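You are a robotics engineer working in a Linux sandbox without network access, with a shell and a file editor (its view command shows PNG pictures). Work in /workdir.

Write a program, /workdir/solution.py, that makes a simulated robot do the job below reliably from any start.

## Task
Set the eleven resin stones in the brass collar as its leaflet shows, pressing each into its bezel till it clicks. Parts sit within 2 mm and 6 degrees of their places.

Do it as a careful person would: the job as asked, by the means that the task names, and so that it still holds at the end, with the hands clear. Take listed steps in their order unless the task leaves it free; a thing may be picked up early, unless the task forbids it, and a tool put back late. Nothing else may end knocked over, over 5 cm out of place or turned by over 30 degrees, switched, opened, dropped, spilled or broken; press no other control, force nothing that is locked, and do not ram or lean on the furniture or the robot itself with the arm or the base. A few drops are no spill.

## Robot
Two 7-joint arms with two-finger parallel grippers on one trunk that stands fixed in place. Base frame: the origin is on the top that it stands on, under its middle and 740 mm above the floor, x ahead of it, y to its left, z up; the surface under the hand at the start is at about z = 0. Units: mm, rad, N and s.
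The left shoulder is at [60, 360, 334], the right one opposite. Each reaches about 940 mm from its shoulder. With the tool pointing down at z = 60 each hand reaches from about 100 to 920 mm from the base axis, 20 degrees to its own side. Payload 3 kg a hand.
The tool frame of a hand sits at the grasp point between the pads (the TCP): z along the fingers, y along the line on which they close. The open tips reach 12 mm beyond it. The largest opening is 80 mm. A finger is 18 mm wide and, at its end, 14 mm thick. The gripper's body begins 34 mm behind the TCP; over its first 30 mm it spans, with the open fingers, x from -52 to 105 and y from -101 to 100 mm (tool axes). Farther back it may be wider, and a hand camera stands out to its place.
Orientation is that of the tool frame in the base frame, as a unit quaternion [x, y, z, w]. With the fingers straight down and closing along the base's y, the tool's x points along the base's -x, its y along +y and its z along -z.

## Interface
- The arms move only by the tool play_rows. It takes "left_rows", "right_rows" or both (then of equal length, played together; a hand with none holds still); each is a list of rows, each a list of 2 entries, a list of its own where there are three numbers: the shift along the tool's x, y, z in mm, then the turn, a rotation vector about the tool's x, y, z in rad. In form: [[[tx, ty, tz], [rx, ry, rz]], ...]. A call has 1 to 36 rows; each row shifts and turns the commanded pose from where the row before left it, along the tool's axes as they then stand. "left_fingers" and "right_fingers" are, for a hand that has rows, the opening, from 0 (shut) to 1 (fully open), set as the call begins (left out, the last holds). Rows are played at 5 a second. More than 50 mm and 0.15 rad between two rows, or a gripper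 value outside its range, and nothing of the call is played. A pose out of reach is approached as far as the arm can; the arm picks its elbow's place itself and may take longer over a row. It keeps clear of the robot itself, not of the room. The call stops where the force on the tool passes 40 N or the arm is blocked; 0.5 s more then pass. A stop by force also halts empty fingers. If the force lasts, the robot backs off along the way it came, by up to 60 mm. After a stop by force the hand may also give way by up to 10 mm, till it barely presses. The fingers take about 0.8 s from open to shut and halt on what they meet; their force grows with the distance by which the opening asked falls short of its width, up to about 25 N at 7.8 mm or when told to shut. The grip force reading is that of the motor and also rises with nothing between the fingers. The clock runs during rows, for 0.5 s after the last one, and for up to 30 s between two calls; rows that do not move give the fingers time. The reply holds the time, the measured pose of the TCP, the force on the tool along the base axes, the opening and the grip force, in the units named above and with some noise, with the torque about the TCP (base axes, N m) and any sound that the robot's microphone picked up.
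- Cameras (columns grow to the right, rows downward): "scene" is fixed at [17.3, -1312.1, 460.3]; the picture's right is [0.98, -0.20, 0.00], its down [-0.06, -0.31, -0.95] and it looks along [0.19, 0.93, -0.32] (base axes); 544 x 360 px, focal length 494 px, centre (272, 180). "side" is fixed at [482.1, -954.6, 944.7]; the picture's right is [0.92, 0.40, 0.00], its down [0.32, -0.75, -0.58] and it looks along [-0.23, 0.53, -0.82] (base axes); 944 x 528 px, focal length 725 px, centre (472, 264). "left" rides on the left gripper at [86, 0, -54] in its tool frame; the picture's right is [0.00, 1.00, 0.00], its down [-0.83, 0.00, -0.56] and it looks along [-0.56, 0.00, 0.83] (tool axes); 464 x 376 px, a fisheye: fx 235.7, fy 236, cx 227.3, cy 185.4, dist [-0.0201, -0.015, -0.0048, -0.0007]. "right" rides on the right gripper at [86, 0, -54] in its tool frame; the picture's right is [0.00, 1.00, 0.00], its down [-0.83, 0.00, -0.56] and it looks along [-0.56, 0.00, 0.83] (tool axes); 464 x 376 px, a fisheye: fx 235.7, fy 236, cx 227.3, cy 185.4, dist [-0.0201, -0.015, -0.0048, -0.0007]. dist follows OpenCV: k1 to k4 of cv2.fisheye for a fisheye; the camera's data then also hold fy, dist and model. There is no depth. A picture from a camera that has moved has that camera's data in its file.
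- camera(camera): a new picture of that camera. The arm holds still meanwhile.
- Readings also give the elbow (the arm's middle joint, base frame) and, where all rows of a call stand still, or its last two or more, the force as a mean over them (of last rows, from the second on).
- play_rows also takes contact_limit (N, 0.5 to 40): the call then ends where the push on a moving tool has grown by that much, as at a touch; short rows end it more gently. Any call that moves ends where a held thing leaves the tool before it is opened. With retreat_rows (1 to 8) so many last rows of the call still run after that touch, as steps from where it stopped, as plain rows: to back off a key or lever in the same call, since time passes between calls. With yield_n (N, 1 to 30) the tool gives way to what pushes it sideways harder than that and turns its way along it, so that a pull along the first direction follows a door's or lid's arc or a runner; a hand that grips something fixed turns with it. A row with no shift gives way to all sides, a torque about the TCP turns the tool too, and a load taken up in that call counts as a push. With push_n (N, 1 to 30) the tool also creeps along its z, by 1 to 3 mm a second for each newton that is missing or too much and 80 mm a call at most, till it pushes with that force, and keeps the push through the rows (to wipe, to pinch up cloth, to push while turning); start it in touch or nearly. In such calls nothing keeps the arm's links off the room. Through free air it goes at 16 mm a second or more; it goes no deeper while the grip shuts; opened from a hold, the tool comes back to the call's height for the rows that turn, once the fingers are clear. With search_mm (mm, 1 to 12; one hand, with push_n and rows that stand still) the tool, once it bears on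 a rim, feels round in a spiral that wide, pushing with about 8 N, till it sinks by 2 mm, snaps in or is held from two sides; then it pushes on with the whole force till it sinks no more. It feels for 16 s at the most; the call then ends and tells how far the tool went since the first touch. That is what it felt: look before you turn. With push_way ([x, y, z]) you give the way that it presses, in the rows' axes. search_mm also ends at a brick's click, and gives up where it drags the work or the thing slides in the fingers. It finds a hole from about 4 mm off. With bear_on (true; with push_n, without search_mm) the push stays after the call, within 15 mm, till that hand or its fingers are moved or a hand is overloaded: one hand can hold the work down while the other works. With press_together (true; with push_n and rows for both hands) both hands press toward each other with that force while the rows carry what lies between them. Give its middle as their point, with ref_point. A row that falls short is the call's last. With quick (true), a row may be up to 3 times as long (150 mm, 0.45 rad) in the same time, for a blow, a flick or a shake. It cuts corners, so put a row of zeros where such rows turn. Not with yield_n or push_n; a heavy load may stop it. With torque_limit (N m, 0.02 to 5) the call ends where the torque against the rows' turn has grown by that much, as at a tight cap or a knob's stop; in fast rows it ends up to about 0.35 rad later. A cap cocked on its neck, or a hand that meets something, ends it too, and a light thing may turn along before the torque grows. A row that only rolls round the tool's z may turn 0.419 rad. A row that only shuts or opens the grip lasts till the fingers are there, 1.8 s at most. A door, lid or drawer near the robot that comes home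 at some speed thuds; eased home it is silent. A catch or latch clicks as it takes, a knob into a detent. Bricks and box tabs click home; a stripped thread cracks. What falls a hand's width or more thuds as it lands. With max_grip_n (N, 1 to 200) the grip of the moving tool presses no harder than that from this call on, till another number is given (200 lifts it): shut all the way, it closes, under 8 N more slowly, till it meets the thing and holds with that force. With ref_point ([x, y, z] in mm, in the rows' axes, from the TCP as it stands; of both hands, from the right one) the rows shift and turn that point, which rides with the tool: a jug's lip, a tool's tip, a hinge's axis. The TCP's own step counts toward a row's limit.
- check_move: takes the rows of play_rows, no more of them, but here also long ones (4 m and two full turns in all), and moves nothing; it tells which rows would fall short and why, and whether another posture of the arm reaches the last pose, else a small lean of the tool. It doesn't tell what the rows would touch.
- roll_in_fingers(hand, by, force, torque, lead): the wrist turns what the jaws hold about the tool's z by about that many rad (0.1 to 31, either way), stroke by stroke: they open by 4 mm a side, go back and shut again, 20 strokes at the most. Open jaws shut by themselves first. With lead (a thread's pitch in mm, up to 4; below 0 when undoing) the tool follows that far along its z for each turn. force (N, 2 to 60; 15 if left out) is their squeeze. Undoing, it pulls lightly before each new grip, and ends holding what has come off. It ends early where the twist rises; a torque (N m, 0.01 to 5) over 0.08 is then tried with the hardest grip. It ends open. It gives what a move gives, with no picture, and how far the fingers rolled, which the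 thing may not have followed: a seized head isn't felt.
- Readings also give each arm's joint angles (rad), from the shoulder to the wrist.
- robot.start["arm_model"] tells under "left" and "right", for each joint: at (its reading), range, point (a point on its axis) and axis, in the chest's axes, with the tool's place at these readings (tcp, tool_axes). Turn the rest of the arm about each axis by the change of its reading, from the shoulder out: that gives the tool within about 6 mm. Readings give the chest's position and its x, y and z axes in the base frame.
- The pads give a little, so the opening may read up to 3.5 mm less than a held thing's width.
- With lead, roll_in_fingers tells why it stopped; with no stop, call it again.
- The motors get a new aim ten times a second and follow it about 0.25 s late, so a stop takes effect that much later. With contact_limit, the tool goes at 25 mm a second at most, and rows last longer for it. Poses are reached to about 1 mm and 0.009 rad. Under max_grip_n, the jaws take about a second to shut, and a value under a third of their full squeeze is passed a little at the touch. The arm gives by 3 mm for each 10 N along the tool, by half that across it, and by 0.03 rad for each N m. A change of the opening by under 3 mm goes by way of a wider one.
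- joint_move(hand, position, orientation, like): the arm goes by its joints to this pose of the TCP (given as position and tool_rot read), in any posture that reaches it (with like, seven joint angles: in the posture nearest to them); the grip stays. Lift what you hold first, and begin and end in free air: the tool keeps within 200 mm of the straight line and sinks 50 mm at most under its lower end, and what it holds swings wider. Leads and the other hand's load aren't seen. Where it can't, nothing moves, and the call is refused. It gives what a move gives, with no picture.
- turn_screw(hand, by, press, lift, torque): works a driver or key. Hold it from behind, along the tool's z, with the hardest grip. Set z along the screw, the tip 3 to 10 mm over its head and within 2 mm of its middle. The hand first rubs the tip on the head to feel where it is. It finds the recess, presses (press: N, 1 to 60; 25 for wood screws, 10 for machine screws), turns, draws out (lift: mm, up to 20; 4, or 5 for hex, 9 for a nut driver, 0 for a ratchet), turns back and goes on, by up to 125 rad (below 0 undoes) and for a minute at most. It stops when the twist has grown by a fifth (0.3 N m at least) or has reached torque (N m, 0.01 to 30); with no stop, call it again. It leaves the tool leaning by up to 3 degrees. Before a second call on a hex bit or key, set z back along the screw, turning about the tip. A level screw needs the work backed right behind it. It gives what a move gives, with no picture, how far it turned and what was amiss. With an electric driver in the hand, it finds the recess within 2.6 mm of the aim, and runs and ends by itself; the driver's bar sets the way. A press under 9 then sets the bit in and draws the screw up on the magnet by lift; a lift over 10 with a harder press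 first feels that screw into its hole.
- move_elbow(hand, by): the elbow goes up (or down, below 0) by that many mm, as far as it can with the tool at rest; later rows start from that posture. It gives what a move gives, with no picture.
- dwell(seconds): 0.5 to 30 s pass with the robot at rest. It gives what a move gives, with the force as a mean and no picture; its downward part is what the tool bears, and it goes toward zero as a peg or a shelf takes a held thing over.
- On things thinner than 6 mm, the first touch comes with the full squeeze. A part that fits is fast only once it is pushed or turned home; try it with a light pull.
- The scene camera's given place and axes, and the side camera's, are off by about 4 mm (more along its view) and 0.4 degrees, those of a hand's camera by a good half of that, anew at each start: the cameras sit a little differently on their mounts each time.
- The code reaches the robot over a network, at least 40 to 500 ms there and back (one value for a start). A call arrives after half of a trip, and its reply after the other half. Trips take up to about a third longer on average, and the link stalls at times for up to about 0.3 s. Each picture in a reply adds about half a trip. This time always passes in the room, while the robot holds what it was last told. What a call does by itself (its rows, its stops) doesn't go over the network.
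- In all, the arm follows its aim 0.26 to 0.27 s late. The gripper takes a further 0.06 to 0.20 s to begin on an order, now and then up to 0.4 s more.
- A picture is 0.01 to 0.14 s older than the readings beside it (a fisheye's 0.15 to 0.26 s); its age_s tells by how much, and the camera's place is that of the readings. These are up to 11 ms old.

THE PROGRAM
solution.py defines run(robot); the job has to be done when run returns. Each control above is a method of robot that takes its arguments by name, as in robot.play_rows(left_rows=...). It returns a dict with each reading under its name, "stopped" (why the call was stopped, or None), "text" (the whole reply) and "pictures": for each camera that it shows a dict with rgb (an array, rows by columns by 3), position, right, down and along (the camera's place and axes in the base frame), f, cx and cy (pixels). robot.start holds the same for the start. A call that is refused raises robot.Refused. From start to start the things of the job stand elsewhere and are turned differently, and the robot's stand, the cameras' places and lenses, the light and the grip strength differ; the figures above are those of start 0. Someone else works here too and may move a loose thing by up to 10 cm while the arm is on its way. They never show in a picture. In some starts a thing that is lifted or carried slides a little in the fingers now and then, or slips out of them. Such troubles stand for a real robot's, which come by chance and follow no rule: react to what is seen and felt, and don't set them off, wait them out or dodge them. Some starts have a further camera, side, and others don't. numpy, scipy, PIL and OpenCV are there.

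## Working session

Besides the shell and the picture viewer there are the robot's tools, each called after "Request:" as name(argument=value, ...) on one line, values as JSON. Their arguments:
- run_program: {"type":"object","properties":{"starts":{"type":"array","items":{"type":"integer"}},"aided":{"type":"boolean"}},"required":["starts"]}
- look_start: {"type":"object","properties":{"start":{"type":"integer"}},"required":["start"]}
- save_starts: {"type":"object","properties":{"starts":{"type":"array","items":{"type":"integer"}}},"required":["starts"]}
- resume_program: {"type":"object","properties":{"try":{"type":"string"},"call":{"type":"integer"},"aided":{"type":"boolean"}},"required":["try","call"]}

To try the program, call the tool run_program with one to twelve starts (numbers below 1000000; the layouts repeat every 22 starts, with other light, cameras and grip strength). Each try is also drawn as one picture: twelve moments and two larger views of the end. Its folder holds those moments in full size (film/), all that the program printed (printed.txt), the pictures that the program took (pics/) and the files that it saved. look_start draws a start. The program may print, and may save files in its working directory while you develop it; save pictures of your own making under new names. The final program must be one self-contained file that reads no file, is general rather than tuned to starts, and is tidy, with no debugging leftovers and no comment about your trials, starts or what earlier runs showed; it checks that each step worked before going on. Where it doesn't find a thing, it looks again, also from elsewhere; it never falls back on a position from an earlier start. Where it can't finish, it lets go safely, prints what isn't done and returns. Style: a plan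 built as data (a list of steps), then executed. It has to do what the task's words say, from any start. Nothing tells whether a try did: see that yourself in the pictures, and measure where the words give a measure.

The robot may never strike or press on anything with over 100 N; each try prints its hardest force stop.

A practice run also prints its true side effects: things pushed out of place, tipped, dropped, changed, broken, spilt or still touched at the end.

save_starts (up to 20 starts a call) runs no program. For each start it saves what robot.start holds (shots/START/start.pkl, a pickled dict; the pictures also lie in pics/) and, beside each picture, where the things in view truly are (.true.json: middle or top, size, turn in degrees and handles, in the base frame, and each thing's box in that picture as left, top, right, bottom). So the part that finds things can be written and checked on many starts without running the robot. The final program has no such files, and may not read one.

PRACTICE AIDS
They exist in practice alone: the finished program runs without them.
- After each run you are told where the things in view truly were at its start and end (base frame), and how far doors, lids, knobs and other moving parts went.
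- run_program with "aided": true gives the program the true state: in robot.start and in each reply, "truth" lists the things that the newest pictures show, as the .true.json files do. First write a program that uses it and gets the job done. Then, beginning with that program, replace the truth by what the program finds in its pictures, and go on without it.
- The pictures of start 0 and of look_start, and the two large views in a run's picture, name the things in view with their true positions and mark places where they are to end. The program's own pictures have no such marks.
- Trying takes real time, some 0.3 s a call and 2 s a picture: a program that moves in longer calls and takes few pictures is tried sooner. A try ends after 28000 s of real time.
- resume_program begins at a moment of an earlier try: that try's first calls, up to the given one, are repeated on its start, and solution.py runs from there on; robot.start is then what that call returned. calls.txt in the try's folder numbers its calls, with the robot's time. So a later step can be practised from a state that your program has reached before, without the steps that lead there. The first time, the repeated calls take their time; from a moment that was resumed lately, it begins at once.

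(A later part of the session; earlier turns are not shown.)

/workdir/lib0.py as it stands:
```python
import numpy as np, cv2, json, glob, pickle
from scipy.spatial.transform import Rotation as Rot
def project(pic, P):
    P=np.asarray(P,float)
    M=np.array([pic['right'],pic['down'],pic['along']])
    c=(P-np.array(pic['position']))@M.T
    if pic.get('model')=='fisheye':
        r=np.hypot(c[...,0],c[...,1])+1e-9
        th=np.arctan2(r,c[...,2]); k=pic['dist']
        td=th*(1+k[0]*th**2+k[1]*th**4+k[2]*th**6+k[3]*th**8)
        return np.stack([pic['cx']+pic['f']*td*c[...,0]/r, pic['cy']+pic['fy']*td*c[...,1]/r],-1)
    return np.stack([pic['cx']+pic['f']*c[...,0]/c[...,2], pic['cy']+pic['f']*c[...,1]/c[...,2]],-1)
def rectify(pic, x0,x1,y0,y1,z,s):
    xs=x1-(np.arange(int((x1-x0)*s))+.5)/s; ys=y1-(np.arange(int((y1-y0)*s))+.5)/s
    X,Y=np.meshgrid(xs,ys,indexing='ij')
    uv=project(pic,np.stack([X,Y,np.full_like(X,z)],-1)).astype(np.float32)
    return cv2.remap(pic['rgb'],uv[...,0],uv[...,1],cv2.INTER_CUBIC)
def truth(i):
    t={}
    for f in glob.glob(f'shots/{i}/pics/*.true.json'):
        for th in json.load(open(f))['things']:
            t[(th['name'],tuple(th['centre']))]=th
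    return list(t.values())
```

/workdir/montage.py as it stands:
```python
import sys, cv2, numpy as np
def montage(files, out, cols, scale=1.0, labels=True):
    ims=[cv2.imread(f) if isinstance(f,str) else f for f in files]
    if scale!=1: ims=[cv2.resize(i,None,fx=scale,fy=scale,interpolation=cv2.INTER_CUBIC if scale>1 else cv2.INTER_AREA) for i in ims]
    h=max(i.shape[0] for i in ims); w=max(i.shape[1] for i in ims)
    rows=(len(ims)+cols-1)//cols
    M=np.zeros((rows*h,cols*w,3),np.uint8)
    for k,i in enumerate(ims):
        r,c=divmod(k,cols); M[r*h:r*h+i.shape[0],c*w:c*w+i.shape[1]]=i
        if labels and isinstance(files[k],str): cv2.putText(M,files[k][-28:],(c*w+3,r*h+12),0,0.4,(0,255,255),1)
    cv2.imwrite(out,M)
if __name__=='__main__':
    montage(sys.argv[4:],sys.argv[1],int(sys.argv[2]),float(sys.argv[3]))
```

```bash
cd /workdir; head -45 runs/004_start1/printed.txt | sed 's/right hand would fall short: row 1 (row 1://; s/ reaches the last pose//; s/(1 is at the shoulder)//' | cut -c1-260
```

```text
go [ 400. -390.  250.] t 1.4 err [ 0.4 -0.6 -2.9] [-0.11  0.23  0.11] [0.208, -0.548, -0.319, 2.82, -0.22, 0.86, 0.077] None
   zero t 2.6 err [ 0.4 -0.7 -3.3] [0. 0. 0.] [0.208, -0.548, -0.321, 2.824, -0.22, 0.855, 0.075] None
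   zero t 3.8 err [ 0.3 -0.7 -3.3] [0. 0. 0.] [0.208, -0.548, -0.321, 2.824, -0.22, 0.855, 0.075] None
   dwell t 5.9 err [ 0.4 -0.7 -3.3] [0. 0. 0.] [0.208, -0.548, -0.321, 2.824, -0.22, 0.855, 0.075] None
go [ 400. -500.  150.] t 7.9 err [ 0.8 -1.5 -0.9] [-0.03  0.11 -0.09] [0.243, -0.201, -0.696, 2.817, -0.274, 0.496, -0.721] None
   zero t 9.1 err [ 0.8 -1.3 -0.8] [-0.14  0.08 -0.2 ] [0.243, -0.201, -0.695, 2.817, -0.276, 0.496, -0.719] None
   zero t 10.2 err [ 0.8 -1.3 -0.8] [-0.14  0.08 -0.2 ] [0.243, -0.201, -0.695, 2.817, -0.276, 0.496, -0.719] None
   dwell t 12.1 err [ 0.8 -1.3 -0.8] [-0.14  0.08 -0.2 ] [0.243, -0.201, -0.695, 2.817, -0.276, 0.496, -0.719] None
go [ 400.5 -500.   150. ] t 13.3 err [ 0.2 -0.6 -0.9] [-0.14  0.08 -0.2 ] [0.243, -0.202, -0.693, 2.819, -0.278, 0.496, -0.714] None
   zero t 14.4 err [ 0.2 -0.6 -0.9] [-0.14  0.08 -0.2 ] [0.243, -0.202, -0.693, 2.819, -0.278, 0.496, -0.716] None
   zero t 15.5 err [ 0.2 -0.6 -0.9] [-0.14  0.08 -0.2 ] [0.243, -0.202, -0.693, 2.819, -0.278, 0.496, -0.716] None
   dwell t 17.6 err [ 0.2 -0.6 -0.9] [-0.14  0.08 -0.2 ] [0.243, -0.202, -0.693, 2.819, -0.278, 0.496, -0.716] None
go [ 401. -500.  150.] t 18.7 err [-0.3 -0.6 -0.9] [-0.14  0.08 -0.2 ] [0.243, -0.202, -0.693, 2.819, -0.278, 0.496, -0.716] None
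   zero t 19.9 err [-0.3 -0.6 -0.9] [-0.14  0.08 -0.2 ] [0.243, -0.202, -0.693, 2.819, -0.278, 0.496, -0.716] None
   zero t 21.0 err [-0.3 -0.6 -0.9] [-0.14  0.08 -0.2 ] [0.243, -0.202, -0.693, 2.819, -0.278, 0.496, -0.716] None
   dwell t 22.9 err [-0.3 -0.6 -0.9] [-0.14  0.08 -0.2 ] [0.243, -0.202, -0.693, 2.819, -0.278, 0.496, -0.716] None
go [ 350. -450.  150.] t 24.9 err [-1.   0.5  0.1] [-0.34 -0.23 -0.23] [0.054, -0.398, -0.464, 3.018, -0.372, 0.508, -0.045] None
   zero t 26.0 err [-0.9  0.6  0. ] [-0.23 -0.11  0.  ] [0.058, -0.396, -0.468, 3.016, -0.37, 0.51, -0.051] None
   zero t 27.1 err [-0.9  0.6  0. ] [-0.23 -0.11  0.  ] [0.058, -0.396, -0.468, 3.016, -0.37, 0.51, -0.051] None
   dwell t 29.1 err [-0.9  0.6  0. ] [-0.23 -0.11  0.  ] [0.058, -0.396, -0.468, 3.016, -0.37, 0.51, -0.051] None
{'stopped': None, 'text': 'every row is in reach', 'every row is in reach': '', 'pictures': {}}
R 105 0 0  joint 4 at its end ; short by 193.0 mm and 0.0 rad; no clear posture from here)
R 105 45 0  joint 4 at its end ; short by 193.0 mm and 0.611 rad; no clear posture from here)
R 105 90 0  joint 4 at its end ; short by 194.0 mm and 1.222 rad; no clear posture from here)
R 105 135 0  joint 4 at its end ; short by 193.0 mm and 1.85 rad; no clear posture from here)
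R 105 179 0  joint 4 at its end ; short by 191.0 mm and 2.409 rad; no clear posture from here)
R 120 0 0  joint 4 at its end ; short by 182.0 mm and 0.0 rad; no clear posture from here)
R 120 45 0  joint 4 at its end ; short by 181.0 mm and 0.611 rad; no clear posture from here)
R 120 90 0  the arm would meet the robot's body; short by 182.0 mm and 1.204 rad; no clear posture from here)
R 120 135 0  joint 4 at its end ; short by 181.0 mm and 1.798 rad; no clear posture from here)
R 120 179 0  joint 4 at its end ; short by 178.0 mm and 2.356 rad; no clear posture from here)
R 140 0 0  joint 4 at its end ; short by 163.0 mm and 0.0 rad; no clear posture from here)
R 140 45 0  the arm would meet the robot's body; short by 164.0 mm and 0.576 rad; no clear posture from here; it does with the tool turned by [0.0, 0.524, 0.0] rad about the base axes)
R 140 90 0  joint 4 at its end ; short by 161.0 mm and 1.134 rad; no clear posture from here)
R 140 135 0  joint 4 at its end ; short by 161.0 mm and 1.71 rad; no clear posture from here; it does with the tool turned by [0.0, 0.524, 0.0] rad about the base axes)
R 140 179 0  joint 4 at its end ; short by 160.0 mm and 2.217 rad; no clear posture from here; it does with the tool turned by [-0.367, 0.384, 0.0] rad about the base axes)
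R 170 0 0  joint 4 at its end ; short by 133.0 mm and 0.0 rad; no clear posture from here; it does with the tool turned by [0.0, 0.524, 0.0] rad about the base axes)
R 170 45 0  joint 4 at its end ; short by 136.0 mm and 0.506 rad; another posture of the arm)
R 170 90 0  joint 4 at its end ; short by 134.0 mm and 1.03 rad; no clear posture from here; it does with the tool turned by [0.0, 0.524, 0.0] rad about the base axes)
R 170 135 0  joint 4 at its end ; short by 133.0 mm and 1.536 rad; another posture of the arm)
R 170 179 0  joint 4 at its end ; short by 134.0 mm and 2.059 rad; another posture of the arm)
R 210 0 0  the arm would meet the robot's body; short by 4.0 mm and 0.0 rad; no clear posture from here; it does with the tool turned by [-0.192, 0.192, 0.0] rad about the base axes)
R 210 45 0 every row is in reach
R 210 90 0 every row is in reach
R 210 135 0 every row is in reach
```

```bash
cd /workdir; python3 - <<'EOF'
from lib0 import *
from montage import montage
out=[]
def plane(pic,o,a,b,ar,br,s):
    A,B=np.meshgrid(ar[0]+(np.arange(int((ar[1]-ar[0])*s))+.5)/s, br[1]-(np.arange(int((br[1]-br[0])*s))+.5)/s)
    P=o+A[...,None]*a+B[...,None]*b
    uv=project(pic,P).astype(np.float32)
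    im=cv2.remap(pic['rgb'],uv[...,0],uv[...,1],cv2.INTER_CUBIC)[:,:,::-1].copy()
    for x in range(-200,200,20):
        X=int((x-ar[0])*s); cv2.line(im,(X,0),(X,im.shape[0]),(0,255,0) if x%100==0 else (0,120,0),1)
        cv2.putText(im,str(x),(X,im.shape[0]-4),0,0.35,(0,255,255),1)
    for z in range(-20,400,20):
        Z=int((br[1]-z)*s); cv2.line(im,(0,Z),(im.shape[1],Z),(0,255,0) if z%100==0 else (0,120,0),1)
        cv2.putText(im,str(z),(0,Z),0,0.35,(0,255,255),1)
    return im
for i,c in ((0,'scene'),(17,'scene'),(8,'scene'),(8,'side')):
    s=pickle.load(open(f'shots/{i}/start.pkl','rb'))
    o=np.array(s['right_position']); pic=s['pictures'][c]
    print(i,pic['position']-o)
    if (i,c)==(8,'scene'):
        out.append(plane(pic,o+[45,0,0],np.array([0,1,0]),np.array([0,0,1]),(-130,130),(-30,170),2.6))
    else:
        out.append(plane(pic,o,np.array([1,0,0]),np.array([0,0,1]),(-150,110),(-30,170),2.6))
montage(out,'v/a.png',2)
EOF
```

```text
0 [ -51.5 -532.6  127.7]
17 [ -47.2 -537.7  145.9]
8 [ 458.6 -502.9   60. ]
8 [-255.1 -457.2   60. ]
```

View /workdir/v/a.png

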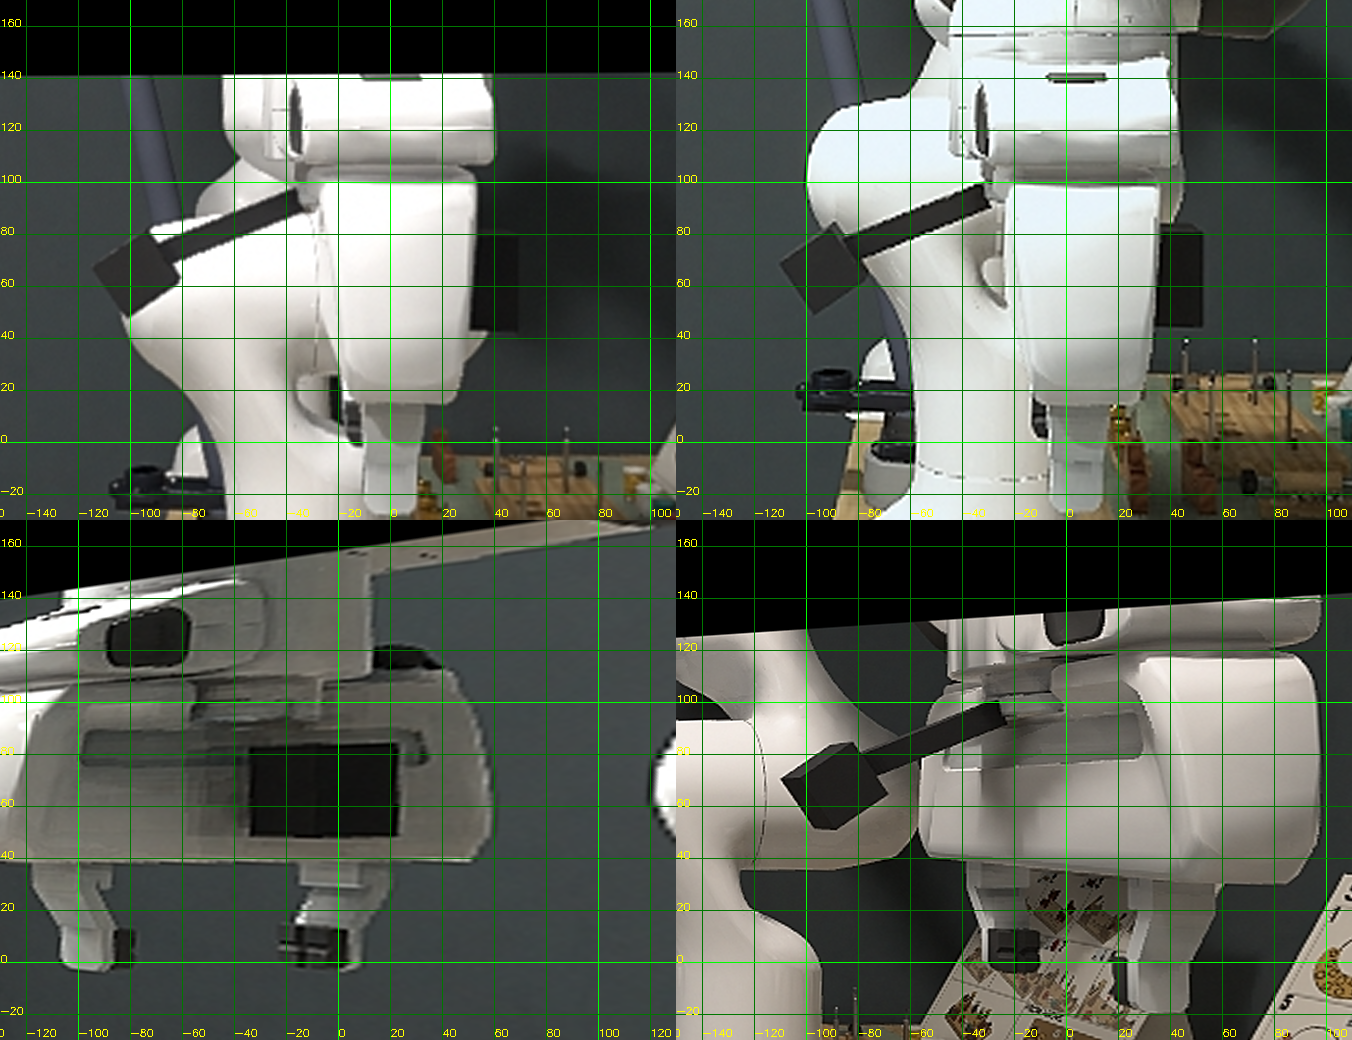

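```bash
cd /workdir; cat > solution.py <<'EOF'
import numpy as np, pickle, time, re
from scipy.spatial.transform import Rotation as Rot

def down(yaw=0.0, pitch=0.0, roll=0.0):
    return (Rot.from_euler('z', yaw, degrees=True)*Rot.from_quat([0,1,0,0])*Rot.from_euler('y', pitch, degrees=True)*Rot.from_euler('z', roll, degrees=True))

def run(robot):
    st = dict(robot.start)
    log = []
    cmd = {h:(np.array(st[h+'_position']), Rot.from_quat(st[h+'_tool_rot'])) for h in ('left','right')}
    def go(h, p, R, **kw):
        p0, R0 = cmd[h]
        p = np.array(p, float)
        rv = (R0.inv()*R).as_rotvec()
        n = int(max(1, np.ceil(np.linalg.norm(p-p0)/40), np.ceil(np.linalg.norm(rv)/0.13)))
        rows = []
        Rc = R0
        for i in range(n):
            rows.append([list(Rc.inv().apply((p-p0)/n)), list(rv/n)])
            Rc = Rc*Rot.from_rotvec(rv/n)
        r = robot.play_rows(**{h+'_rows': rows}, **kw)
        st.update(r); cmd[h]=(p,R)
        print('go',p,r[h+'_position'],r[h+'_joint angles'])
        return r
    def check(h, poses):
        p0,R0 = cmd[h]; rows=[]
        for p,R in poses:
            p=np.array(p,float)
            rows.append([list(R0.inv().apply(p-p0)), list((R0.inv()*R).as_rotvec())]); p0,R0=p,R
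        return robot.check_move(**{h+'_rows': rows})['text']
    go('left', [450,250,300], down())
    go('right', [380,-360,200], down(0, 20), right_fingers=0.45)
    go('right', [330,-360,120], down(0, 45))
    B=np.array([60,-360,15.])
    for phi in (-40,0,45):
        u=np.array([np.cos(np.radians(phi)),np.sin(np.radians(phi)),0])
        for pitch in (40,48,55):
            out=[]
            for d in (-45,-30,-15,0,15,30,45):
                R=down(phi+d,pitch)
                t=check('right',[(B+u*250,R),(B+u*80,R)])
                log.append((phi,pitch,d,t))
                m=re.findall(r'row (\d): (.*?); short by ([\d.]+) mm and ([\d.]+) rad',t)
                out.append(' '.join(f"{a}{'J' if 'joint' in b else 'B'}{80+float(c):.0f}/{e}" for a,b,c,e in m) or 'ok')
            print(phi,pitch,out)
    pickle.dump(log, open('log.pkl','wb'))
EOF
```

```text
(no output)
```

Request:
run_program(starts=[1], aided=true)

```text
start 1: the program ran to its end; ended at 36 s after 66 calls; force stops 0; side effects: none; picture: runs/005_start1/film.png
truly, at the start (base frame, mm): oval teal stone middle [398.0, -603.0, 6.0], turned 8.0 degrees; square orange stone middle [168.0, -234.0, 6.0], turned -56.0 degrees; square orange stone middle [353.0, -601.0, 6.0], turned -92.0 degrees; oval purple stone middle [292.0, -552.0, 6.0], turned -63.0 degrees; oval purple stone middle [286.0, -254.0, 6.0], turned -161.0 degrees; round red stone middle [199.0, -475.0, 6.0], turned -62.0 degrees; round red stone middle [426.0, -187.0, 6.0], turned -80.0 degrees; round blue stone middle [208.0, -350.0, 6.0], turned -101.0 degrees; round blue stone middle [185.0, -557.0, 6.0], turned -56.0 degrees; six-sided green stone middle [367.0, -236.0, 6.0], turned -71.0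 degrees; six-sided green stone middle [291.0, -130.0, 6.0], turned -38.0 degrees; brass collar middle [358.0, -390.0, 23.0], turned -90.0 degrees; collar leaflet middle [591.0, -337.0, 133.0], turned -93.0 degrees; blue thread spool middle [475.0, 90.0, 18.0], turned -90.0 degrees; loom leaflet middle [614.0, 205.0, 133.0], turned -90.0 degrees; comb bar middle [365.0, -50.0, 10.0], turned -90.0 degrees
truly, at the end (base frame, mm): oval teal stone middle [398.0, -603.0, 6.0], turned 8.0 degrees; square orange stone middle [168.0, -234.0, 6.0], turned -56.0 degrees; square orange stone middle [353.0, -601.0, 6.0], turned -92.0 degrees; oval purple stone middle [292.0, -552.0, 6.0], turned -63.0 degrees; oval purple stone middle [286.0, -254.0, 6.0], turned -161.0 degrees; round red stone middle [199.0, -475.0, 6.0], turned -62.0 degrees; round red stone middle [426.0, -187.0, 6.0], turned -80.0 degrees; round blue stone middle [208.0, -350.0, 6.0], turned -101.0 degrees; round blue stone middle [185.0, -557.0, 6.0], turned -56.0 degrees; six-sided green stone middle [367.0, -236.0, 6.0], turned -71.0 degrees; six-sided green stone middle [291.0, -130.0, 6.0], turned -38.0 degrees; brass collar middle [358.0, -390.0, 23.0], turned -90.0 degrees; collar leaflet middle [591.0, -337.0, 133.0], turned -93.0 degrees; loom leaflet middle [614.0, 205.0, 133.0], turned -90.0 degrees; white bead pot middle [475.0, 263.0, 16.0], turned -90.0 degrees; teal bead pot middle [475.0, 205.0, 16.0], turned -90.0 degrees
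go [450. 250. 300.] [449.4, 249.5, 299.6] [0.414, -0.401, -0.133, 2.574, -0.061, 0.965, 0.326]
go [ 380. -360.  200.] [379.2, -360.1, 200.2] [0.288, -0.286, -0.297, 2.7, -0.086, 1.07, 0.075]
go [ 330. -360.  120.] [329.7, -359.4, 120.5] [0.305, 0.105, -0.3, 2.597, 0.033, 1.229, -0.028]
-40 40 ['2B134/0.0', '2B139/0.0', '2B139/0.0', '2B139/0.0', '2B140/0.0', '2B137/0.0', '2B131/0.0']
-40 48 ['2B124/0.0', '2B127/0.0', '2B124/0.0', '2B126/0.0', '2B127/0.0', '2B127/0.0', '2B125/0.0']
-40 55 ['2B115/0.0', '2B114/0.0', '2B111/0.0', '2B112/0.0', '2B115/0.0', '2B117/0.0', '2B118/0.0']
0 40 ['2B140/0.0', '2B146/0.0', '2B145/0.0', '2B143/0.0', '2B145/0.0', '2B143/0.0', '2B137/0.0']
0 48 ['2B130/0.0', '2B133/0.0', '2B130/0.0', '2B129/0.0', '2B132/0.0', '2B132/0.0', '2B129/0.0']
0 55 ['2B121/0.0', '2B120/0.0', '2B119/0.0', '2B119/0.0', '2B120/0.0', '2B122/0.0', '2B121/0.0']
45 40 ['2B141/0.0', '2B146/0.0', '2B149/0.0', '2B146/0.0', '2B148/0.0', '2B147/0.0', '2B139/0.0']
45 48 ['2B133/0.0', '2B135/0.0', '2B135/0.0', '2B132/0.0', '2B135/0.0', '2B136/0.0', '2B131/0.0']
45 55 ['2B123/0.0', '2B123/0.0', '2B122/0.0', '2B121/0.0', '2B123/0.0', '2B126/0.0', '2B123/0.0']
```

```bash
cd /workdir; cat > xcore.py <<'EOF'
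import numpy as np, pickle, time, re
from scipy.spatial.transform import Rotation as Rot

def down(yaw=0.0, pitch=0.0, roll=0.0):
    return (Rot.from_euler('z', yaw, degrees=True)*Rot.from_quat([0,1,0,0])*Rot.from_euler('y', pitch, degrees=True)*Rot.from_euler('z', roll, degrees=True))
Z=[[0,0,0],[0,0,0]]
class X:
    def __init__(s, robot):
        s.robot=robot; s.st=dict(robot.start); s.log=[]; s.pics=[]
        s.cmd={h:(np.array(s.st[h+'_position']), Rot.from_quat(s.st[h+'_tool_rot'])) for h in ('left','right')}
    def note(s,h,r,tag):
        s.st.update(r); p,R=s.cmd[h]
        e=np.array(r[h+'_position'])-p
        s.log.append(dict(tag=tag,cmd=(p,R.as_quat()),**{k:v for k,v in r.items() if k!='pictures'}))
        extra=[l for l in r['text'].split('\n') if not re.match(r'(left_|right_|chest|clock|right joints|left joints)',l)]
        print(tag,'t',r['clock'],'p',r[h+'_position'],'err',np.round(e,1),np.round(np.degrees((Rot.from_quat(r[h+'_tool_rot'])*R.inv()).as_rotvec()),1),'F',r[h+'_wrist_force'],'gap',r[h+'_finger_gap'],r[h+'_grip_force'],'q',np.round(r[h+'_joint angles'],2),r['stopped'] or '',extra or '')
    def rows(s,h,p,R,step=40):
        p0,R0=s.cmd[h]; p=np.array(p,float)
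        rv=(R0.inv()*R).as_rotvec()
        n=int(max(1,np.ceil(np.linalg.norm(p-p0)/step),np.ceil(np.linalg.norm(rv)/0.13)))
        rows=[];Rc=R0
        for i in range(n):
            rows.append([list(Rc.inv().apply((p-p0)/n)),list(rv/n)]); Rc=Rc*Rot.from_rotvec(rv/n)
        return rows
    def go(s,p,R=None,h='right',step=40,rest=1,tag='go',**kw):
        R=R if R is not None else s.cmd[h][1]
        r=s.robot.play_rows(**{h+'_rows':s.rows(h,p,R,step)+[Z]*rest},**kw)
        s.cmd[h]=(np.array(p,float),R); s.note(h,r,tag); return r
    def hold(s,n=1,h='right',tag='hold',**kw):
        r=s.robot.play_rows(**{h+'_rows':[Z]*n},**kw); s.note(h,r,tag); return r
    def sync(s,h='right'):
        s.cmd[h]=(np.array(s.st[h+'_position']), Rot.from_quat(s.st[h+'_tool_rot']))
    def pic(s,c='right',tag=''):
        r=s.robot.camera(camera=c); p=dict(r['pictures'][c]); p['tag']=tag; p['truth']=r.get('truth')
        if c in s.cmd: p['tcp']=s.st[c+'_position']; p['quat']=s.st[c+'_tool_rot']; p['gap']=s.st[c+'_finger_gap']
        s.pics.append(p); return p
    def save(s): pickle.dump((s.log,s.pics),open('log.pkl','wb'))
    def park(s):
        p=s.cmd['left'][0]
        s.go([p[0]-60,p[1],380],h='left'); s.go([400,330,380],h='left')
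EOF
cat > exp.py <<'EOF'
def run(robot):
    x=X(robot); x.park()
    p=x.cmd['right'][0]
    if p[0]<200: x.go([330,-640,330],down())
    x.go([400,-390,250],down(0,20))
    def view(cam,yaw,pitch,tag):
        R=down(yaw,pitch); x.go(np.array(cam)-R.apply([86,0,-54]),R,rest=2,tag=tag); x.pic(tag=tag)
    view([300,-390,380],0,34,'high')
    view([280,-390,230],0,25,'c')
    view([290,-390,170],0,25,'c')
    view([280,-390,150],0,10,'c')
    view([310,-420,170],50,20,'c')
    view([350,-440,160],85,10,'c')
    view([330,-390,170],0,20,'c')
    view([310,-360,170],-50,20,'c')
    view([350,-340,160],-85,10,'c')
    view([330,-350,170],-30,20,'c')
    view([300,-390,200],0,40,'c')
    view([330,-520,170],-20,25,'s')
    view([340,-600,125],0,30,'s')
    view([290,-600,100],0,10,'s')
    view([270,-600,72],0,-5,'s')
    view([270,-550,110],0,20,'s')
    view([190,-540,140],-30,35,'s')
    view([280,-500,200],0,25,'c')
    view([300,-300,200],0,25,'c')
    view([340,-220,130],0,30,'s')
    view([290,-200,90],0,5,'s')
    view([260,-130,130],20,30,'s')
    view([300,-250,300],20,30,'high')
    x.save()
EOF
cat xcore.py exp.py > solution.py
```

```text
(no output)
```

Request:
run_program(starts=[1], aided=true)

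```text
start 1: the program ran to its end; ended at 75 s after 49 calls; force stops 1, the hardest at 46 N; side effects: none; picture: runs/006_start1/film.png
truly, at the start (base frame, mm): oval teal stone middle [398.0, -603.0, 6.0], turned 8.0 degrees; square orange stone middle [168.0, -234.0, 6.0], turned -56.0 degrees; square orange stone middle [353.0, -601.0, 6.0], turned -92.0 degrees; oval purple stone middle [292.0, -552.0, 6.0], turned -63.0 degrees; oval purple stone middle [286.0, -254.0, 6.0], turned -161.0 degrees; round red stone middle [199.0, -475.0, 6.0], turned -62.0 degrees; round red stone middle [426.0, -187.0, 6.0], turned -80.0 degrees; round blue stone middle [208.0, -350.0, 6.0], turned -101.0 degrees; round blue stone middle [185.0, -557.0, 6.0], turned -56.0 degrees; six-sided green stone middle [367.0, -236.0, 6.0], turned -71.0 degrees; six-sided green stone middle [291.0, -130.0, 6.0], turned -38.0 degrees; brass collar middle [358.0, -390.0, 23.0], turned -90.0 degrees; collar leaflet middle [591.0, -337.0, 133.0], turned -93.0 degrees; blue thread spool middle [475.0, 90.0, 18.0], turned -90.0 degrees; loom leaflet middle [614.0, 205.0, 133.0], turned -90.0 degrees; comb bar middle [365.0, -50.0, 10.0], turned -90.0 degrees
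truly, at the end (base frame, mm): oval teal stone middle [398.0, -603.0, 6.0], turned 8.0 degrees; square orange stone middle [168.0, -234.0, 6.0], turned -56.0 degrees; square orange stone middle [353.0, -601.0, 6.0], turned -92.0 degrees; oval purple stone middle [292.0, -552.0, 6.0], turned -63.0 degrees; oval purple stone middle [286.0, -254.0, 6.0], turned -161.0 degrees; round red stone middle [199.0, -475.0, 6.0], turned -62.0 degrees; round red stone middle [426.0, -187.0, 6.0], turned -80.0 degrees; round blue stone middle [208.0, -350.0, 6.0], turned -101.0 degrees; round blue stone middle [185.0, -557.0, 6.0], turned -56.0 degrees; six-sided green stone middle [367.0, -236.0, 6.0], turned -71.0 degrees; six-sided green stone middle [291.0, -130.0, 6.0], turned -38.0 degrees; brass collar middle [358.0, -390.0, 23.0], turned -90.0 degrees; comb bar middle [365.0, -50.0, 10.0], turned -90.0 degrees; collar leaflet middle [591.0, -337.0, 133.0], turned -93.0 degrees; loom cheek middle [264.0, -14.0, 26.0], turned -86.0 degrees; warp roller middle [373.0, 10.0, 12.0], turned -90.0 degrees
25.6] err [ 0.4  0.5 -0.1] [ 0.1 -0.   0.2] F [0.5, -0.7, -0.1] gap 80.1 0.0 q [-0.74  0.34  0.15  2.73  0.5   0.   -1.11]  ['hardest press of base, trunk or arm so far: 59 N', 'stops so far: 1']
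s t 53.4 p [341.3, -567.3, 29.9] err [  9.  -17.3   0.1] [-1.8 -4.7 -0.5] F [-1.0, 1.3, -0.2] gap 76.0 0.0 q [ 0.06  0.33 -0.56  2.71  0.06  0.37 -0.55] stopped in row 5 (right hand): the force on the tool passed its limit at 46 N (the readings are from after the stop); the commanded pose is now the measured one ['hardest press of base, trunk or arm so far: 59 N', 'stops so far: 2, the hardest at 46 N', 'stopped in row 5 (right hand): the force on the tool passed its limit at 46 N (the readings are from after the stop); the commanded pose is now the measured one']
s t 56.5 p [233.4, -573.5, 39.0] err [  9.2 -13.8  -7.4] [-1.4 -4.4 -0.7] F [-0.6, 0.4, 0.4] gap 76.0 0.0 q [-0.04  0.3  -0.7   2.74  0.14  0.7  -0.36]  ['hardest press of base, trunk or arm so far: 59 N', 'stops so far: 2, the hardest at 46 N']
c t 59.5 p [335.6, -511.6, 111.6] err [  0.5 -11.6  -3.1] [-1.5 -4.6 -0.7] F [1.1, -0.2, 0.5] gap 76.0 0.0 q [ 0.2  -0.06 -0.65  2.78 -0.3   0.75 -0.18]  ['hardest press of base, trunk or arm so far: 59 N', 'stops so far: 2, the hardest at 46 N']
c t 62.7 p [362.4, -313.8, 110.3] err [  7.3 -13.8  -4.4] [-1.5 -4.6 -0.7] F [-0.1, 0.1, 0.5] gap 76.0 0.0 q [ 0.48 -0.05 -0.34  2.78  0.02  0.77  0.14]  ['hardest press of base, trunk or arm so far: 59 N', 'stops so far: 2, the hardest at 46 N']
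s t 65.3 p [399.5, -235.6, 37.9] err [ 12.  -15.6  -2.3] [-1.4 -4.5 -0.7] F [0.0, -1.0, -0.2] gap 76.0 0.1 q [ 0.59  0.34 -0.25  2.52  0.31  0.75  0.08]  ['hardest press of base, trunk or arm so far: 59 N', 'stops so far: 2, the hardest at 46 N']
s t 68.3 p [388.9, -221.2, 29.5] err [ 17.9 -21.2   0.8] [-3.3 -5.  -0.2] F [10.3, -14.9, 19.0] gap 78.0 7.6 q [ 0.81  0.3  -0.29  2.79  0.34  0.1   0.2 ]  ['hardest press of base, trunk or arm so far: 59 N', 'stops so far: 2, the hardest at 46 N']
s t 71.2 p [318.0, -130.1, 28.9] err [ 13.4 -16.3 -11.3] [-1.3 -4.7 -0.6] F [-0.4, -0.6, 0.1] gap 76.0 0.0 q [ 0.84  0.34 -0.13  2.56  0.25  0.71  0.15]  ['hardest press of base, trunk or arm so far: 59 N', 'stops so far: 2, the hardest at 46 N']
high t 74.4 p [343.5, -246.0, 202.1] err [ -1.1 -12.2  -8.1] [-1.3 -4.7 -0.6] F [0.1, 0.3, -0.5] gap 76.0 0.1 q [ 0.72 -0.26 -0.33  2.67 -0.1   1.18  0.15]  ['hardest press of base, trunk or arm so far: 59 N', 'stops so far: 2, the hardest at 46 N']
```

```bash
cd /workdir; sed "s/'hardest press of base, trunk or arm so far/'press/; s/stopped in row.*passed its limit//" runs/006_start1/printed.txt | head -18 | cut -c1-230
```

```text
go t 1.6 p [534.7, -85.1, 376.5] err [ 0.6 -1.  -3.5] [0. 0. 0.] F [0.5, 0.7, -0.3] gap 80.1 0.2 q [ 0.7   0.3   0.06  1.56 -0.02  1.28  0.77]  
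go t 5.0 p [404.8, 307.5, 378.3] err [  4.8 -22.5  -1.7] [-0.3  0.1 -0.1] F [0.7, -0.3, 0.0] gap 80.1 0.1 q [ 0.42 -0.68 -0.22  2.57 -0.14  1.25  0.28] stopped in row 12 (left hand): the arm was blocked (forearm on something outsi
go t 6.7 p [398.8, -388.9, 251.1] err [-1.2  1.1  1.1] [-0.1  0.  -0.1] F [1.2, 0.0, -0.4] gap 80.1 0.1 q [ 0.25 -0.33 -0.32  2.58 -0.12  1.23  0.03]  ['the left forearm leant on something, up to 17 N', 'press: 59 N', 'stops so fa
high t 8.6 p [339.4, -390.9, 288.1] err [-1.7 -0.9  1. ] [ 0.3 -0.2 -0.1] F [0.5, -0.4, -0.1] gap 80.1 0.0 q [ 0.24 -0.4  -0.3   2.55 -0.12  1.57  0.03]  ['the left forearm leant on something, up to 4 N', 'press: 59 N', 'stops so 
c t 11.3 p [336.7, -389.0, 144.5] err [ 1.6  1.  -0.2] [ 0.1 -0.   0.1] F [-0.3, -0.1, -0.7] gap 80.1 0.0 q [ 0.23 -0.2  -0.33  2.8  -0.12  0.96  0.  ]  ['press: 59 N', 'stops so far: 1']
c t 13.7 p [342.2, -390.7, 84.3] err [-2.9 -0.7 -0.4] [ 0.1 -0.   0.1] F [-0.2, 0.2, 0.5] gap 80.1 0.0 q [ 0.24  0.03 -0.33  2.79 -0.04  0.76 -0.06]  ['press: 59 N', 'stops so far: 1']
c t 16.5 p [354.0, -390.1, 81.7] err [-1.3 -0.1 -0.2] [ 0.1 -0.   0.2] F [-0.2, 0.3, 0.6] gap 80.1 0.1 q [ 0.23 -0.04 -0.34  2.93 -0.08  0.42 -0.04]  ['press: 59 N', 'stops so far: 1']
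c t 19.9 p [349.4, -371.9, 90.0] err [-0.7  0.3  0.2] [ 0.1 -0.1  0.2] F [-0.4, 0.7, 0.9] gap 80.1 0.1 q [ 0.28 -0.05 -0.26  2.89 -0.5   0.6  -0.4 ]  ['press: 59 N', 'stops so far: 1']
c t 22.9 p [357.0, -364.0, 91.4] err [ 0.4  1.  -0.5] [ 0.   0.1 -0.1] F [-0.9, -0.1, -0.3] gap 80.1 0.1 q [ 0.24 -0.1  -0.32  2.98 -0.69  0.33 -0.9 ]  ['press: 59 N', 'stops so far: 1']
c t 27.3 p [392.2, -389.2, 91.1] err [-0.1  0.8  1.3] [0.  0.  0.2] F [-0.3, -0.2, -0.3] gap 80.1 0.1 q [ 0.23  0.08 -0.3   2.7  -0.01  0.72 -0.07]  ['press: 59 N', 'stops so far: 1']
c t 30.7 p [350.5, -409.1, 89.9] err [ 0.4 -1.3  0.1] [ 0.1  0.1 -0.2] F [-0.9, -0.6, 0.3] gap 80.1 0.0 q [ 0.14 -0.03 -0.37  2.86  0.34  0.63  0.34]  ['press: 59 N', 'stops so far: 1']
c t 33.7 p [356.6, -414.7, 91.7] err [ 0.   0.3 -0.2] [0.3 0.1 0.1] F [-0.2, -0.1, -0.5] gap 80.1 0.1 q [ 0.13 -0.09 -0.32  2.97  0.45  0.34  0.87]  ['press: 59 N', 'stops so far: 1']
c t 37.2 p [383.2, -380.5, 90.0] err [-0.8  0.7  0.2] [0.4 0.  0. ] F [0.0, -0.3, -0.1] gap 80.1 0.0 q [ 0.18  0.05 -0.28  2.74  0.25  0.69  0.2 ]  ['press: 59 N', 'stops so far: 1']
c t 40.2 p [330.2, -388.8, 105.5] err [-1.   1.2  2.1] [ 0.  -0.   0.1] F [-0.5, -0.8, -0.2] gap 80.1 0.0 q [ 0.19  0.09 -0.26  2.65 -0.03  1.1  -0.06]  ['press: 59 N', 'stops so far: 1']
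s t 42.9 p [380.4, -536.1, 87.1] err [-1.4  2.8  2.4] [ 0.  -0.   0.4] F [-0.6, -0.5, 0.4] gap 80.1 0.0 q [ 0.06  0.22 -0.52  2.53  0.07  0.86 -0.19]  ['press: 59 N', 'stops so far: 1']
s t 45.5 p [386.7, -598.5, 36.6] err [-0.8  1.5  1.4] [0.3 0.  0.1] F [0.0, 0.2, -0.9] gap 80.1 0.0 q [-0.02  0.48 -0.49  2.37 -0.04  0.81 -0.48]  ['press: 59 N', 'stops so far: 1']
s t 48.2 p [365.4, -598.0, 32.5] err [0.1 2.  0.6] [0.1 0.2 0.2] F [0.1, -0.4, -0.2] gap 80.1 0.0 q [-0.17  0.34 -0.41  2.64  0.12  0.35 -0.68]  ['press: 59 N', 'stops so far: 1']
s t 51.0 p [360.8, -599.5, 25.6] err [ 0.4  0.5 -0.1] [ 0.1 -0.   0.2] F [0.5, -0.7, -0.1] gap 80.1 0.0 q [-0.74  0.34  0.15  2.73  0.5   0.   -1.11]  ['press: 59 N', 'stops so far: 1']
```

```bash
cd /workdir; cat > exp.py <<'EOF'
def run(robot):
    x=X(robot)
    p=x.cmd['left'][0]
    x.go([p[0]-40,p[1]+60,350],h='left'); x.go([520,130,350],h='left')
    x.go([420,-390,330],down(0,20))
    x.go([420,-390,380],down(0,70)); x.pic()
    x.go([380,-390,450],down(0,110)); x.pic()
    x.go([380,-350,450],down(-50,110)); x.pic()
    x.go([400,-330,450],down(-80,100)); x.pic()
    x.save()
EOF
cat xcore.py exp.py > solution.py
```

```text
(no output)
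```

Request:
run_program(starts=[1], aided=true)

```text
start 1: the program ran to its end; ended at 18 s after 11 calls; force stops 0; side effects: none; picture: runs/007_start1/film.png
truly, at the start (base frame, mm): oval teal stone middle [398.0, -603.0, 6.0], turned 8.0 degrees; square orange stone middle [168.0, -234.0, 6.0], turned -56.0 degrees; square orange stone middle [353.0, -601.0, 6.0], turned -92.0 degrees; oval purple stone middle [292.0, -552.0, 6.0], turned -63.0 degrees; oval purple stone middle [286.0, -254.0, 6.0], turned -161.0 degrees; round red stone middle [199.0, -475.0, 6.0], turned -62.0 degrees; round red stone middle [426.0, -187.0, 6.0], turned -80.0 degrees; round blue stone middle [208.0, -350.0, 6.0], turned -101.0 degrees; round blue stone middle [185.0, -557.0, 6.0], turned -56.0 degrees; six-sided green stone middle [367.0, -236.0, 6.0], turned -71.0 degrees; six-sided green stone middle [291.0, -130.0, 6.0], turned -38.0 degrees; brass collar middle [358.0, -390.0, 23.0], turned -90.0 degrees; collar leaflet middle [591.0, -337.0, 133.0], turned -93.0 degrees; blue thread spool middle [475.0, 90.0, 18.0], turned -90.0 degrees; loom leaflet middle [614.0, 205.0, 133.0], turned -90.0 degrees; comb bar middle [365.0, -50.0, 10.0], turned -90.0 degrees
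truly, at the end (base frame, mm): oval teal stone middle [398.0, -603.0, 6.0], turned 8.0 degrees; square orange stone middle [168.0, -234.0, 6.0], turned -56.0 degrees; square orange stone middle [353.0, -601.0, 6.0], turned -92.0 degrees; oval purple stone middle [292.0, -552.0, 6.0], turned -63.0 degrees; oval purple stone middle [286.0, -254.0, 6.0], turned -161.0 degrees; round red stone middle [199.0, -475.0, 6.0], turned -62.0 degrees; round red stone middle [426.0, -187.0, 6.0], turned -80.0 degrees; round blue stone middle [208.0, -350.0, 6.0], turned -101.0 degrees; round blue stone middle [185.0, -557.0, 6.0], turned -56.0 degrees; six-sided green stone middle [367.0, -236.0, 6.0], turned -71.0 degrees; six-sided green stone middle [291.0, -130.0, 6.0], turned -38.0 degrees; loom leaflet middle [614.0, 205.0, 133.0], turned -90.0 degrees; blue thread spool middle [475.0, 90.0, 18.0], turned -90.0 degrees; red bead pot middle [475.0, 147.0, 16.0], turned -90.0 degrees; teal bead pot middle [475.0, 205.0, 16.0], turned -90.0 degrees; white bead pot middle [475.0, 263.0, 16.0], turned -90.0 degrees
go t 1.6 p [554.9, -24.8, 347.4] err [ 0.8 -0.7 -2.6] [0.  0.  0.1] F [0.5, 0.7, -0.4] gap 80.1 0.2 q [ 0.63  0.23  0.03  1.73 -0.01  1.18  0.67]  
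go t 3.7 p [520.6, 130.7, 348.5] err [ 0.6  0.7 -1.5] [-0.1  0.   0.1] F [0.0, 0.2, 0.1] gap 80.1 0.0 q [ 0.51 -0.11 -0.05  2.15 -0.    1.1   0.47]  
go t 5.7 p [418.4, -389.2, 331.4] err [-1.6  0.8  1.4] [ 0.2  0.  -0. ] F [0.3, 0.6, 0.4] gap 80.1 0.1 q [ 0.24 -0.37 -0.29  2.4  -0.1   1.45  0.02]  
go t 8.2 p [420.1, -390.4, 381.0] err [ 0.1 -0.4  1. ] [ 0.   0.  -0.2] F [0.2, -0.4, -0.6] gap 80.1 0.1 q [ 0.23  0.21 -0.3   1.82 -0.05  2.34 -0.11]  
go t 11.1 p [379.5, -391.4, 449.4] err [-0.5 -1.4 -0.6] [-0.  -0.2 -0.2] F [-0.6, -0.1, -0.2] gap 80.1 0.1 q [ 0.2   0.33 -0.24  1.84 -0.22  2.88 -0.28]  
go t 14.3 p [378.8, -350.0, 449.6] err [-1.2  0.  -0.4] [0.  0.1 0.1] F [-0.7, 0.0, 0.1] gap 80.1 0.1 q [ 0.54  0.22 -1.01  2.15  0.89  2.74  0.52]  
go t 17.2 p [399.4, -329.7, 450.6] err [-0.6  0.3  0.6] [-0.2  0.2 -0. ] F [-0.1, -0.1, -0.3] gap 80.1 0.0 q [ 0.52 -0.38 -0.99  2.49  1.09  1.96  0.92]
```

```bash
cd /workdir; python3 - <<'EOF'
from lib0 import *
from montage import montage
log,pics=pickle.load(open('runs/007_start1/log.pkl','rb'))
montage([p['rgb'][:,:,::-1] for p in pics]+[cv2.imread(f) for f in sorted(glob.glob('runs/006_start1/film/*.png'))[1:3]],'v/a.png',3,1)
EOF
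```

```text
(no output)
```

View /workdir/v/a.png

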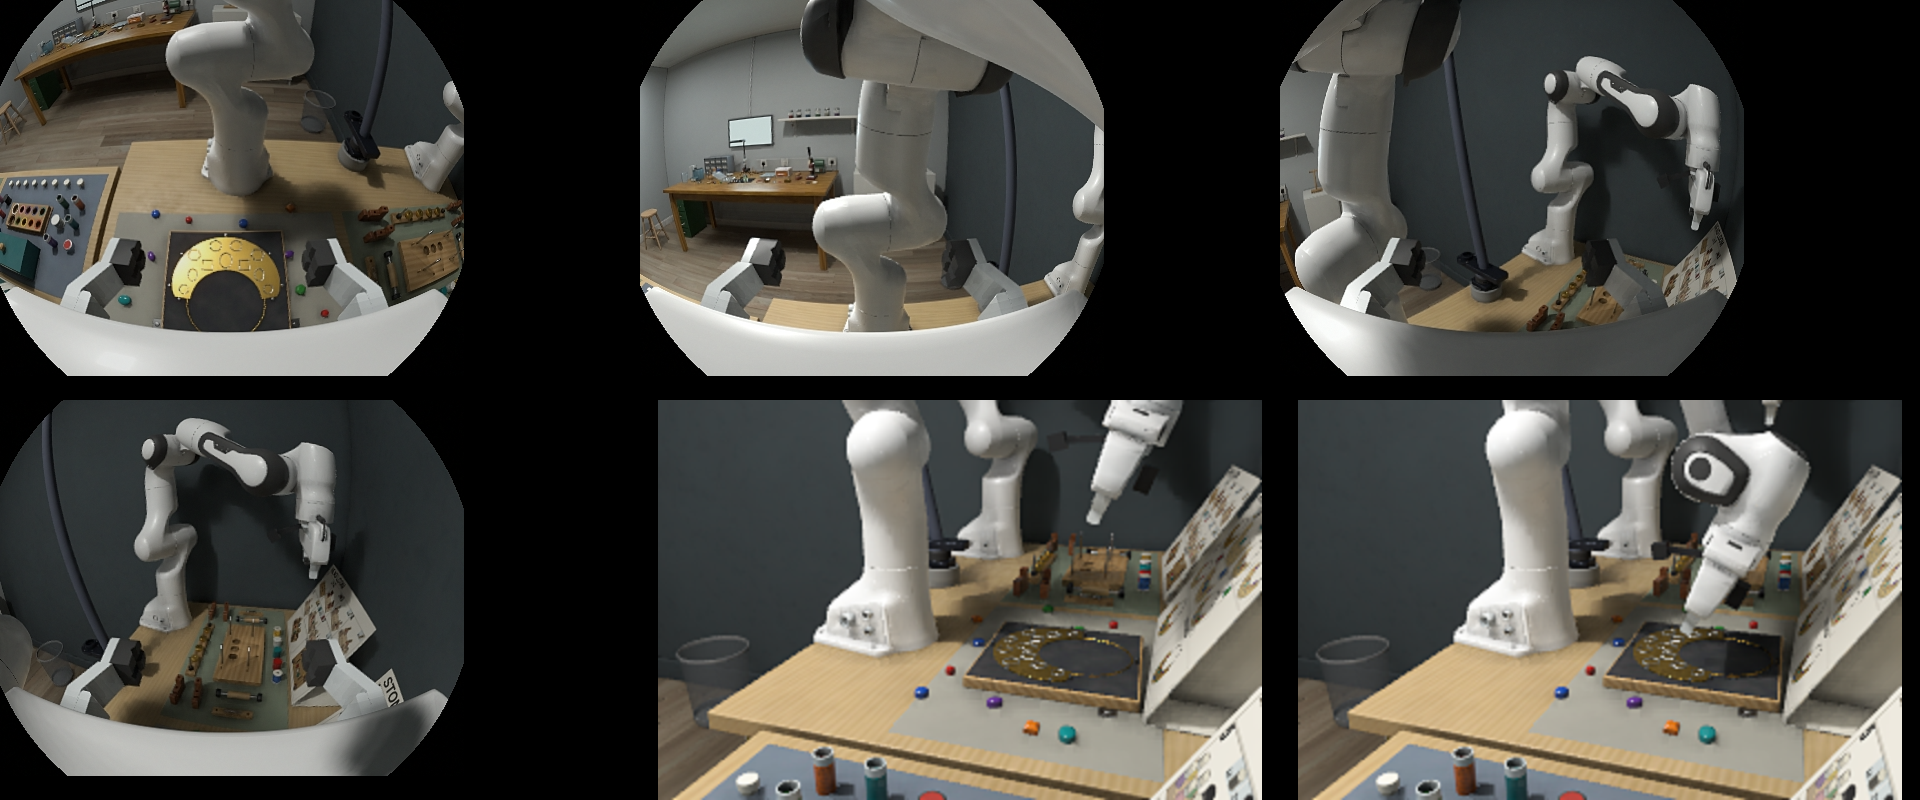

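```bash
cd /workdir; python3 - <<'EOF'
from lib0 import *
from montage import montage
log,pics=pickle.load(open('runs/006_start1/log.pkl','rb'))
def crop(p,P,w=40,s=5):
    u,v=project(p,P).round().astype(int)
    im=cv2.copyMakeBorder(p['rgb'],w,w,w,w,0)[v:v+2*w,u:u+2*w,::-1]
    return cv2.resize(im,None,fx=s,fy=s,interpolation=cv2.INTER_NEAREST)
out=[crop(pics[3],[305,-372,26]),crop(pics[2],[280,-420,26]),crop(pics[12],[398,-603,6]),crop(pics[12],[353,-601,6]),crop(pics[14],[353,-601,6]),crop(pics[15],[292,-552,6]),crop(pics[19],[367,-236,6]),crop(pics[21],[291,-130,6]),crop(pics[16],[185,-557,6]),crop(pics[14],[398,-603,6]),crop(pics[20],[367,-236,6]),crop(pics[16],[199,-475,6])]
montage(out,'v/a.png',4,1)
EOF
```

```text
(no output)
```

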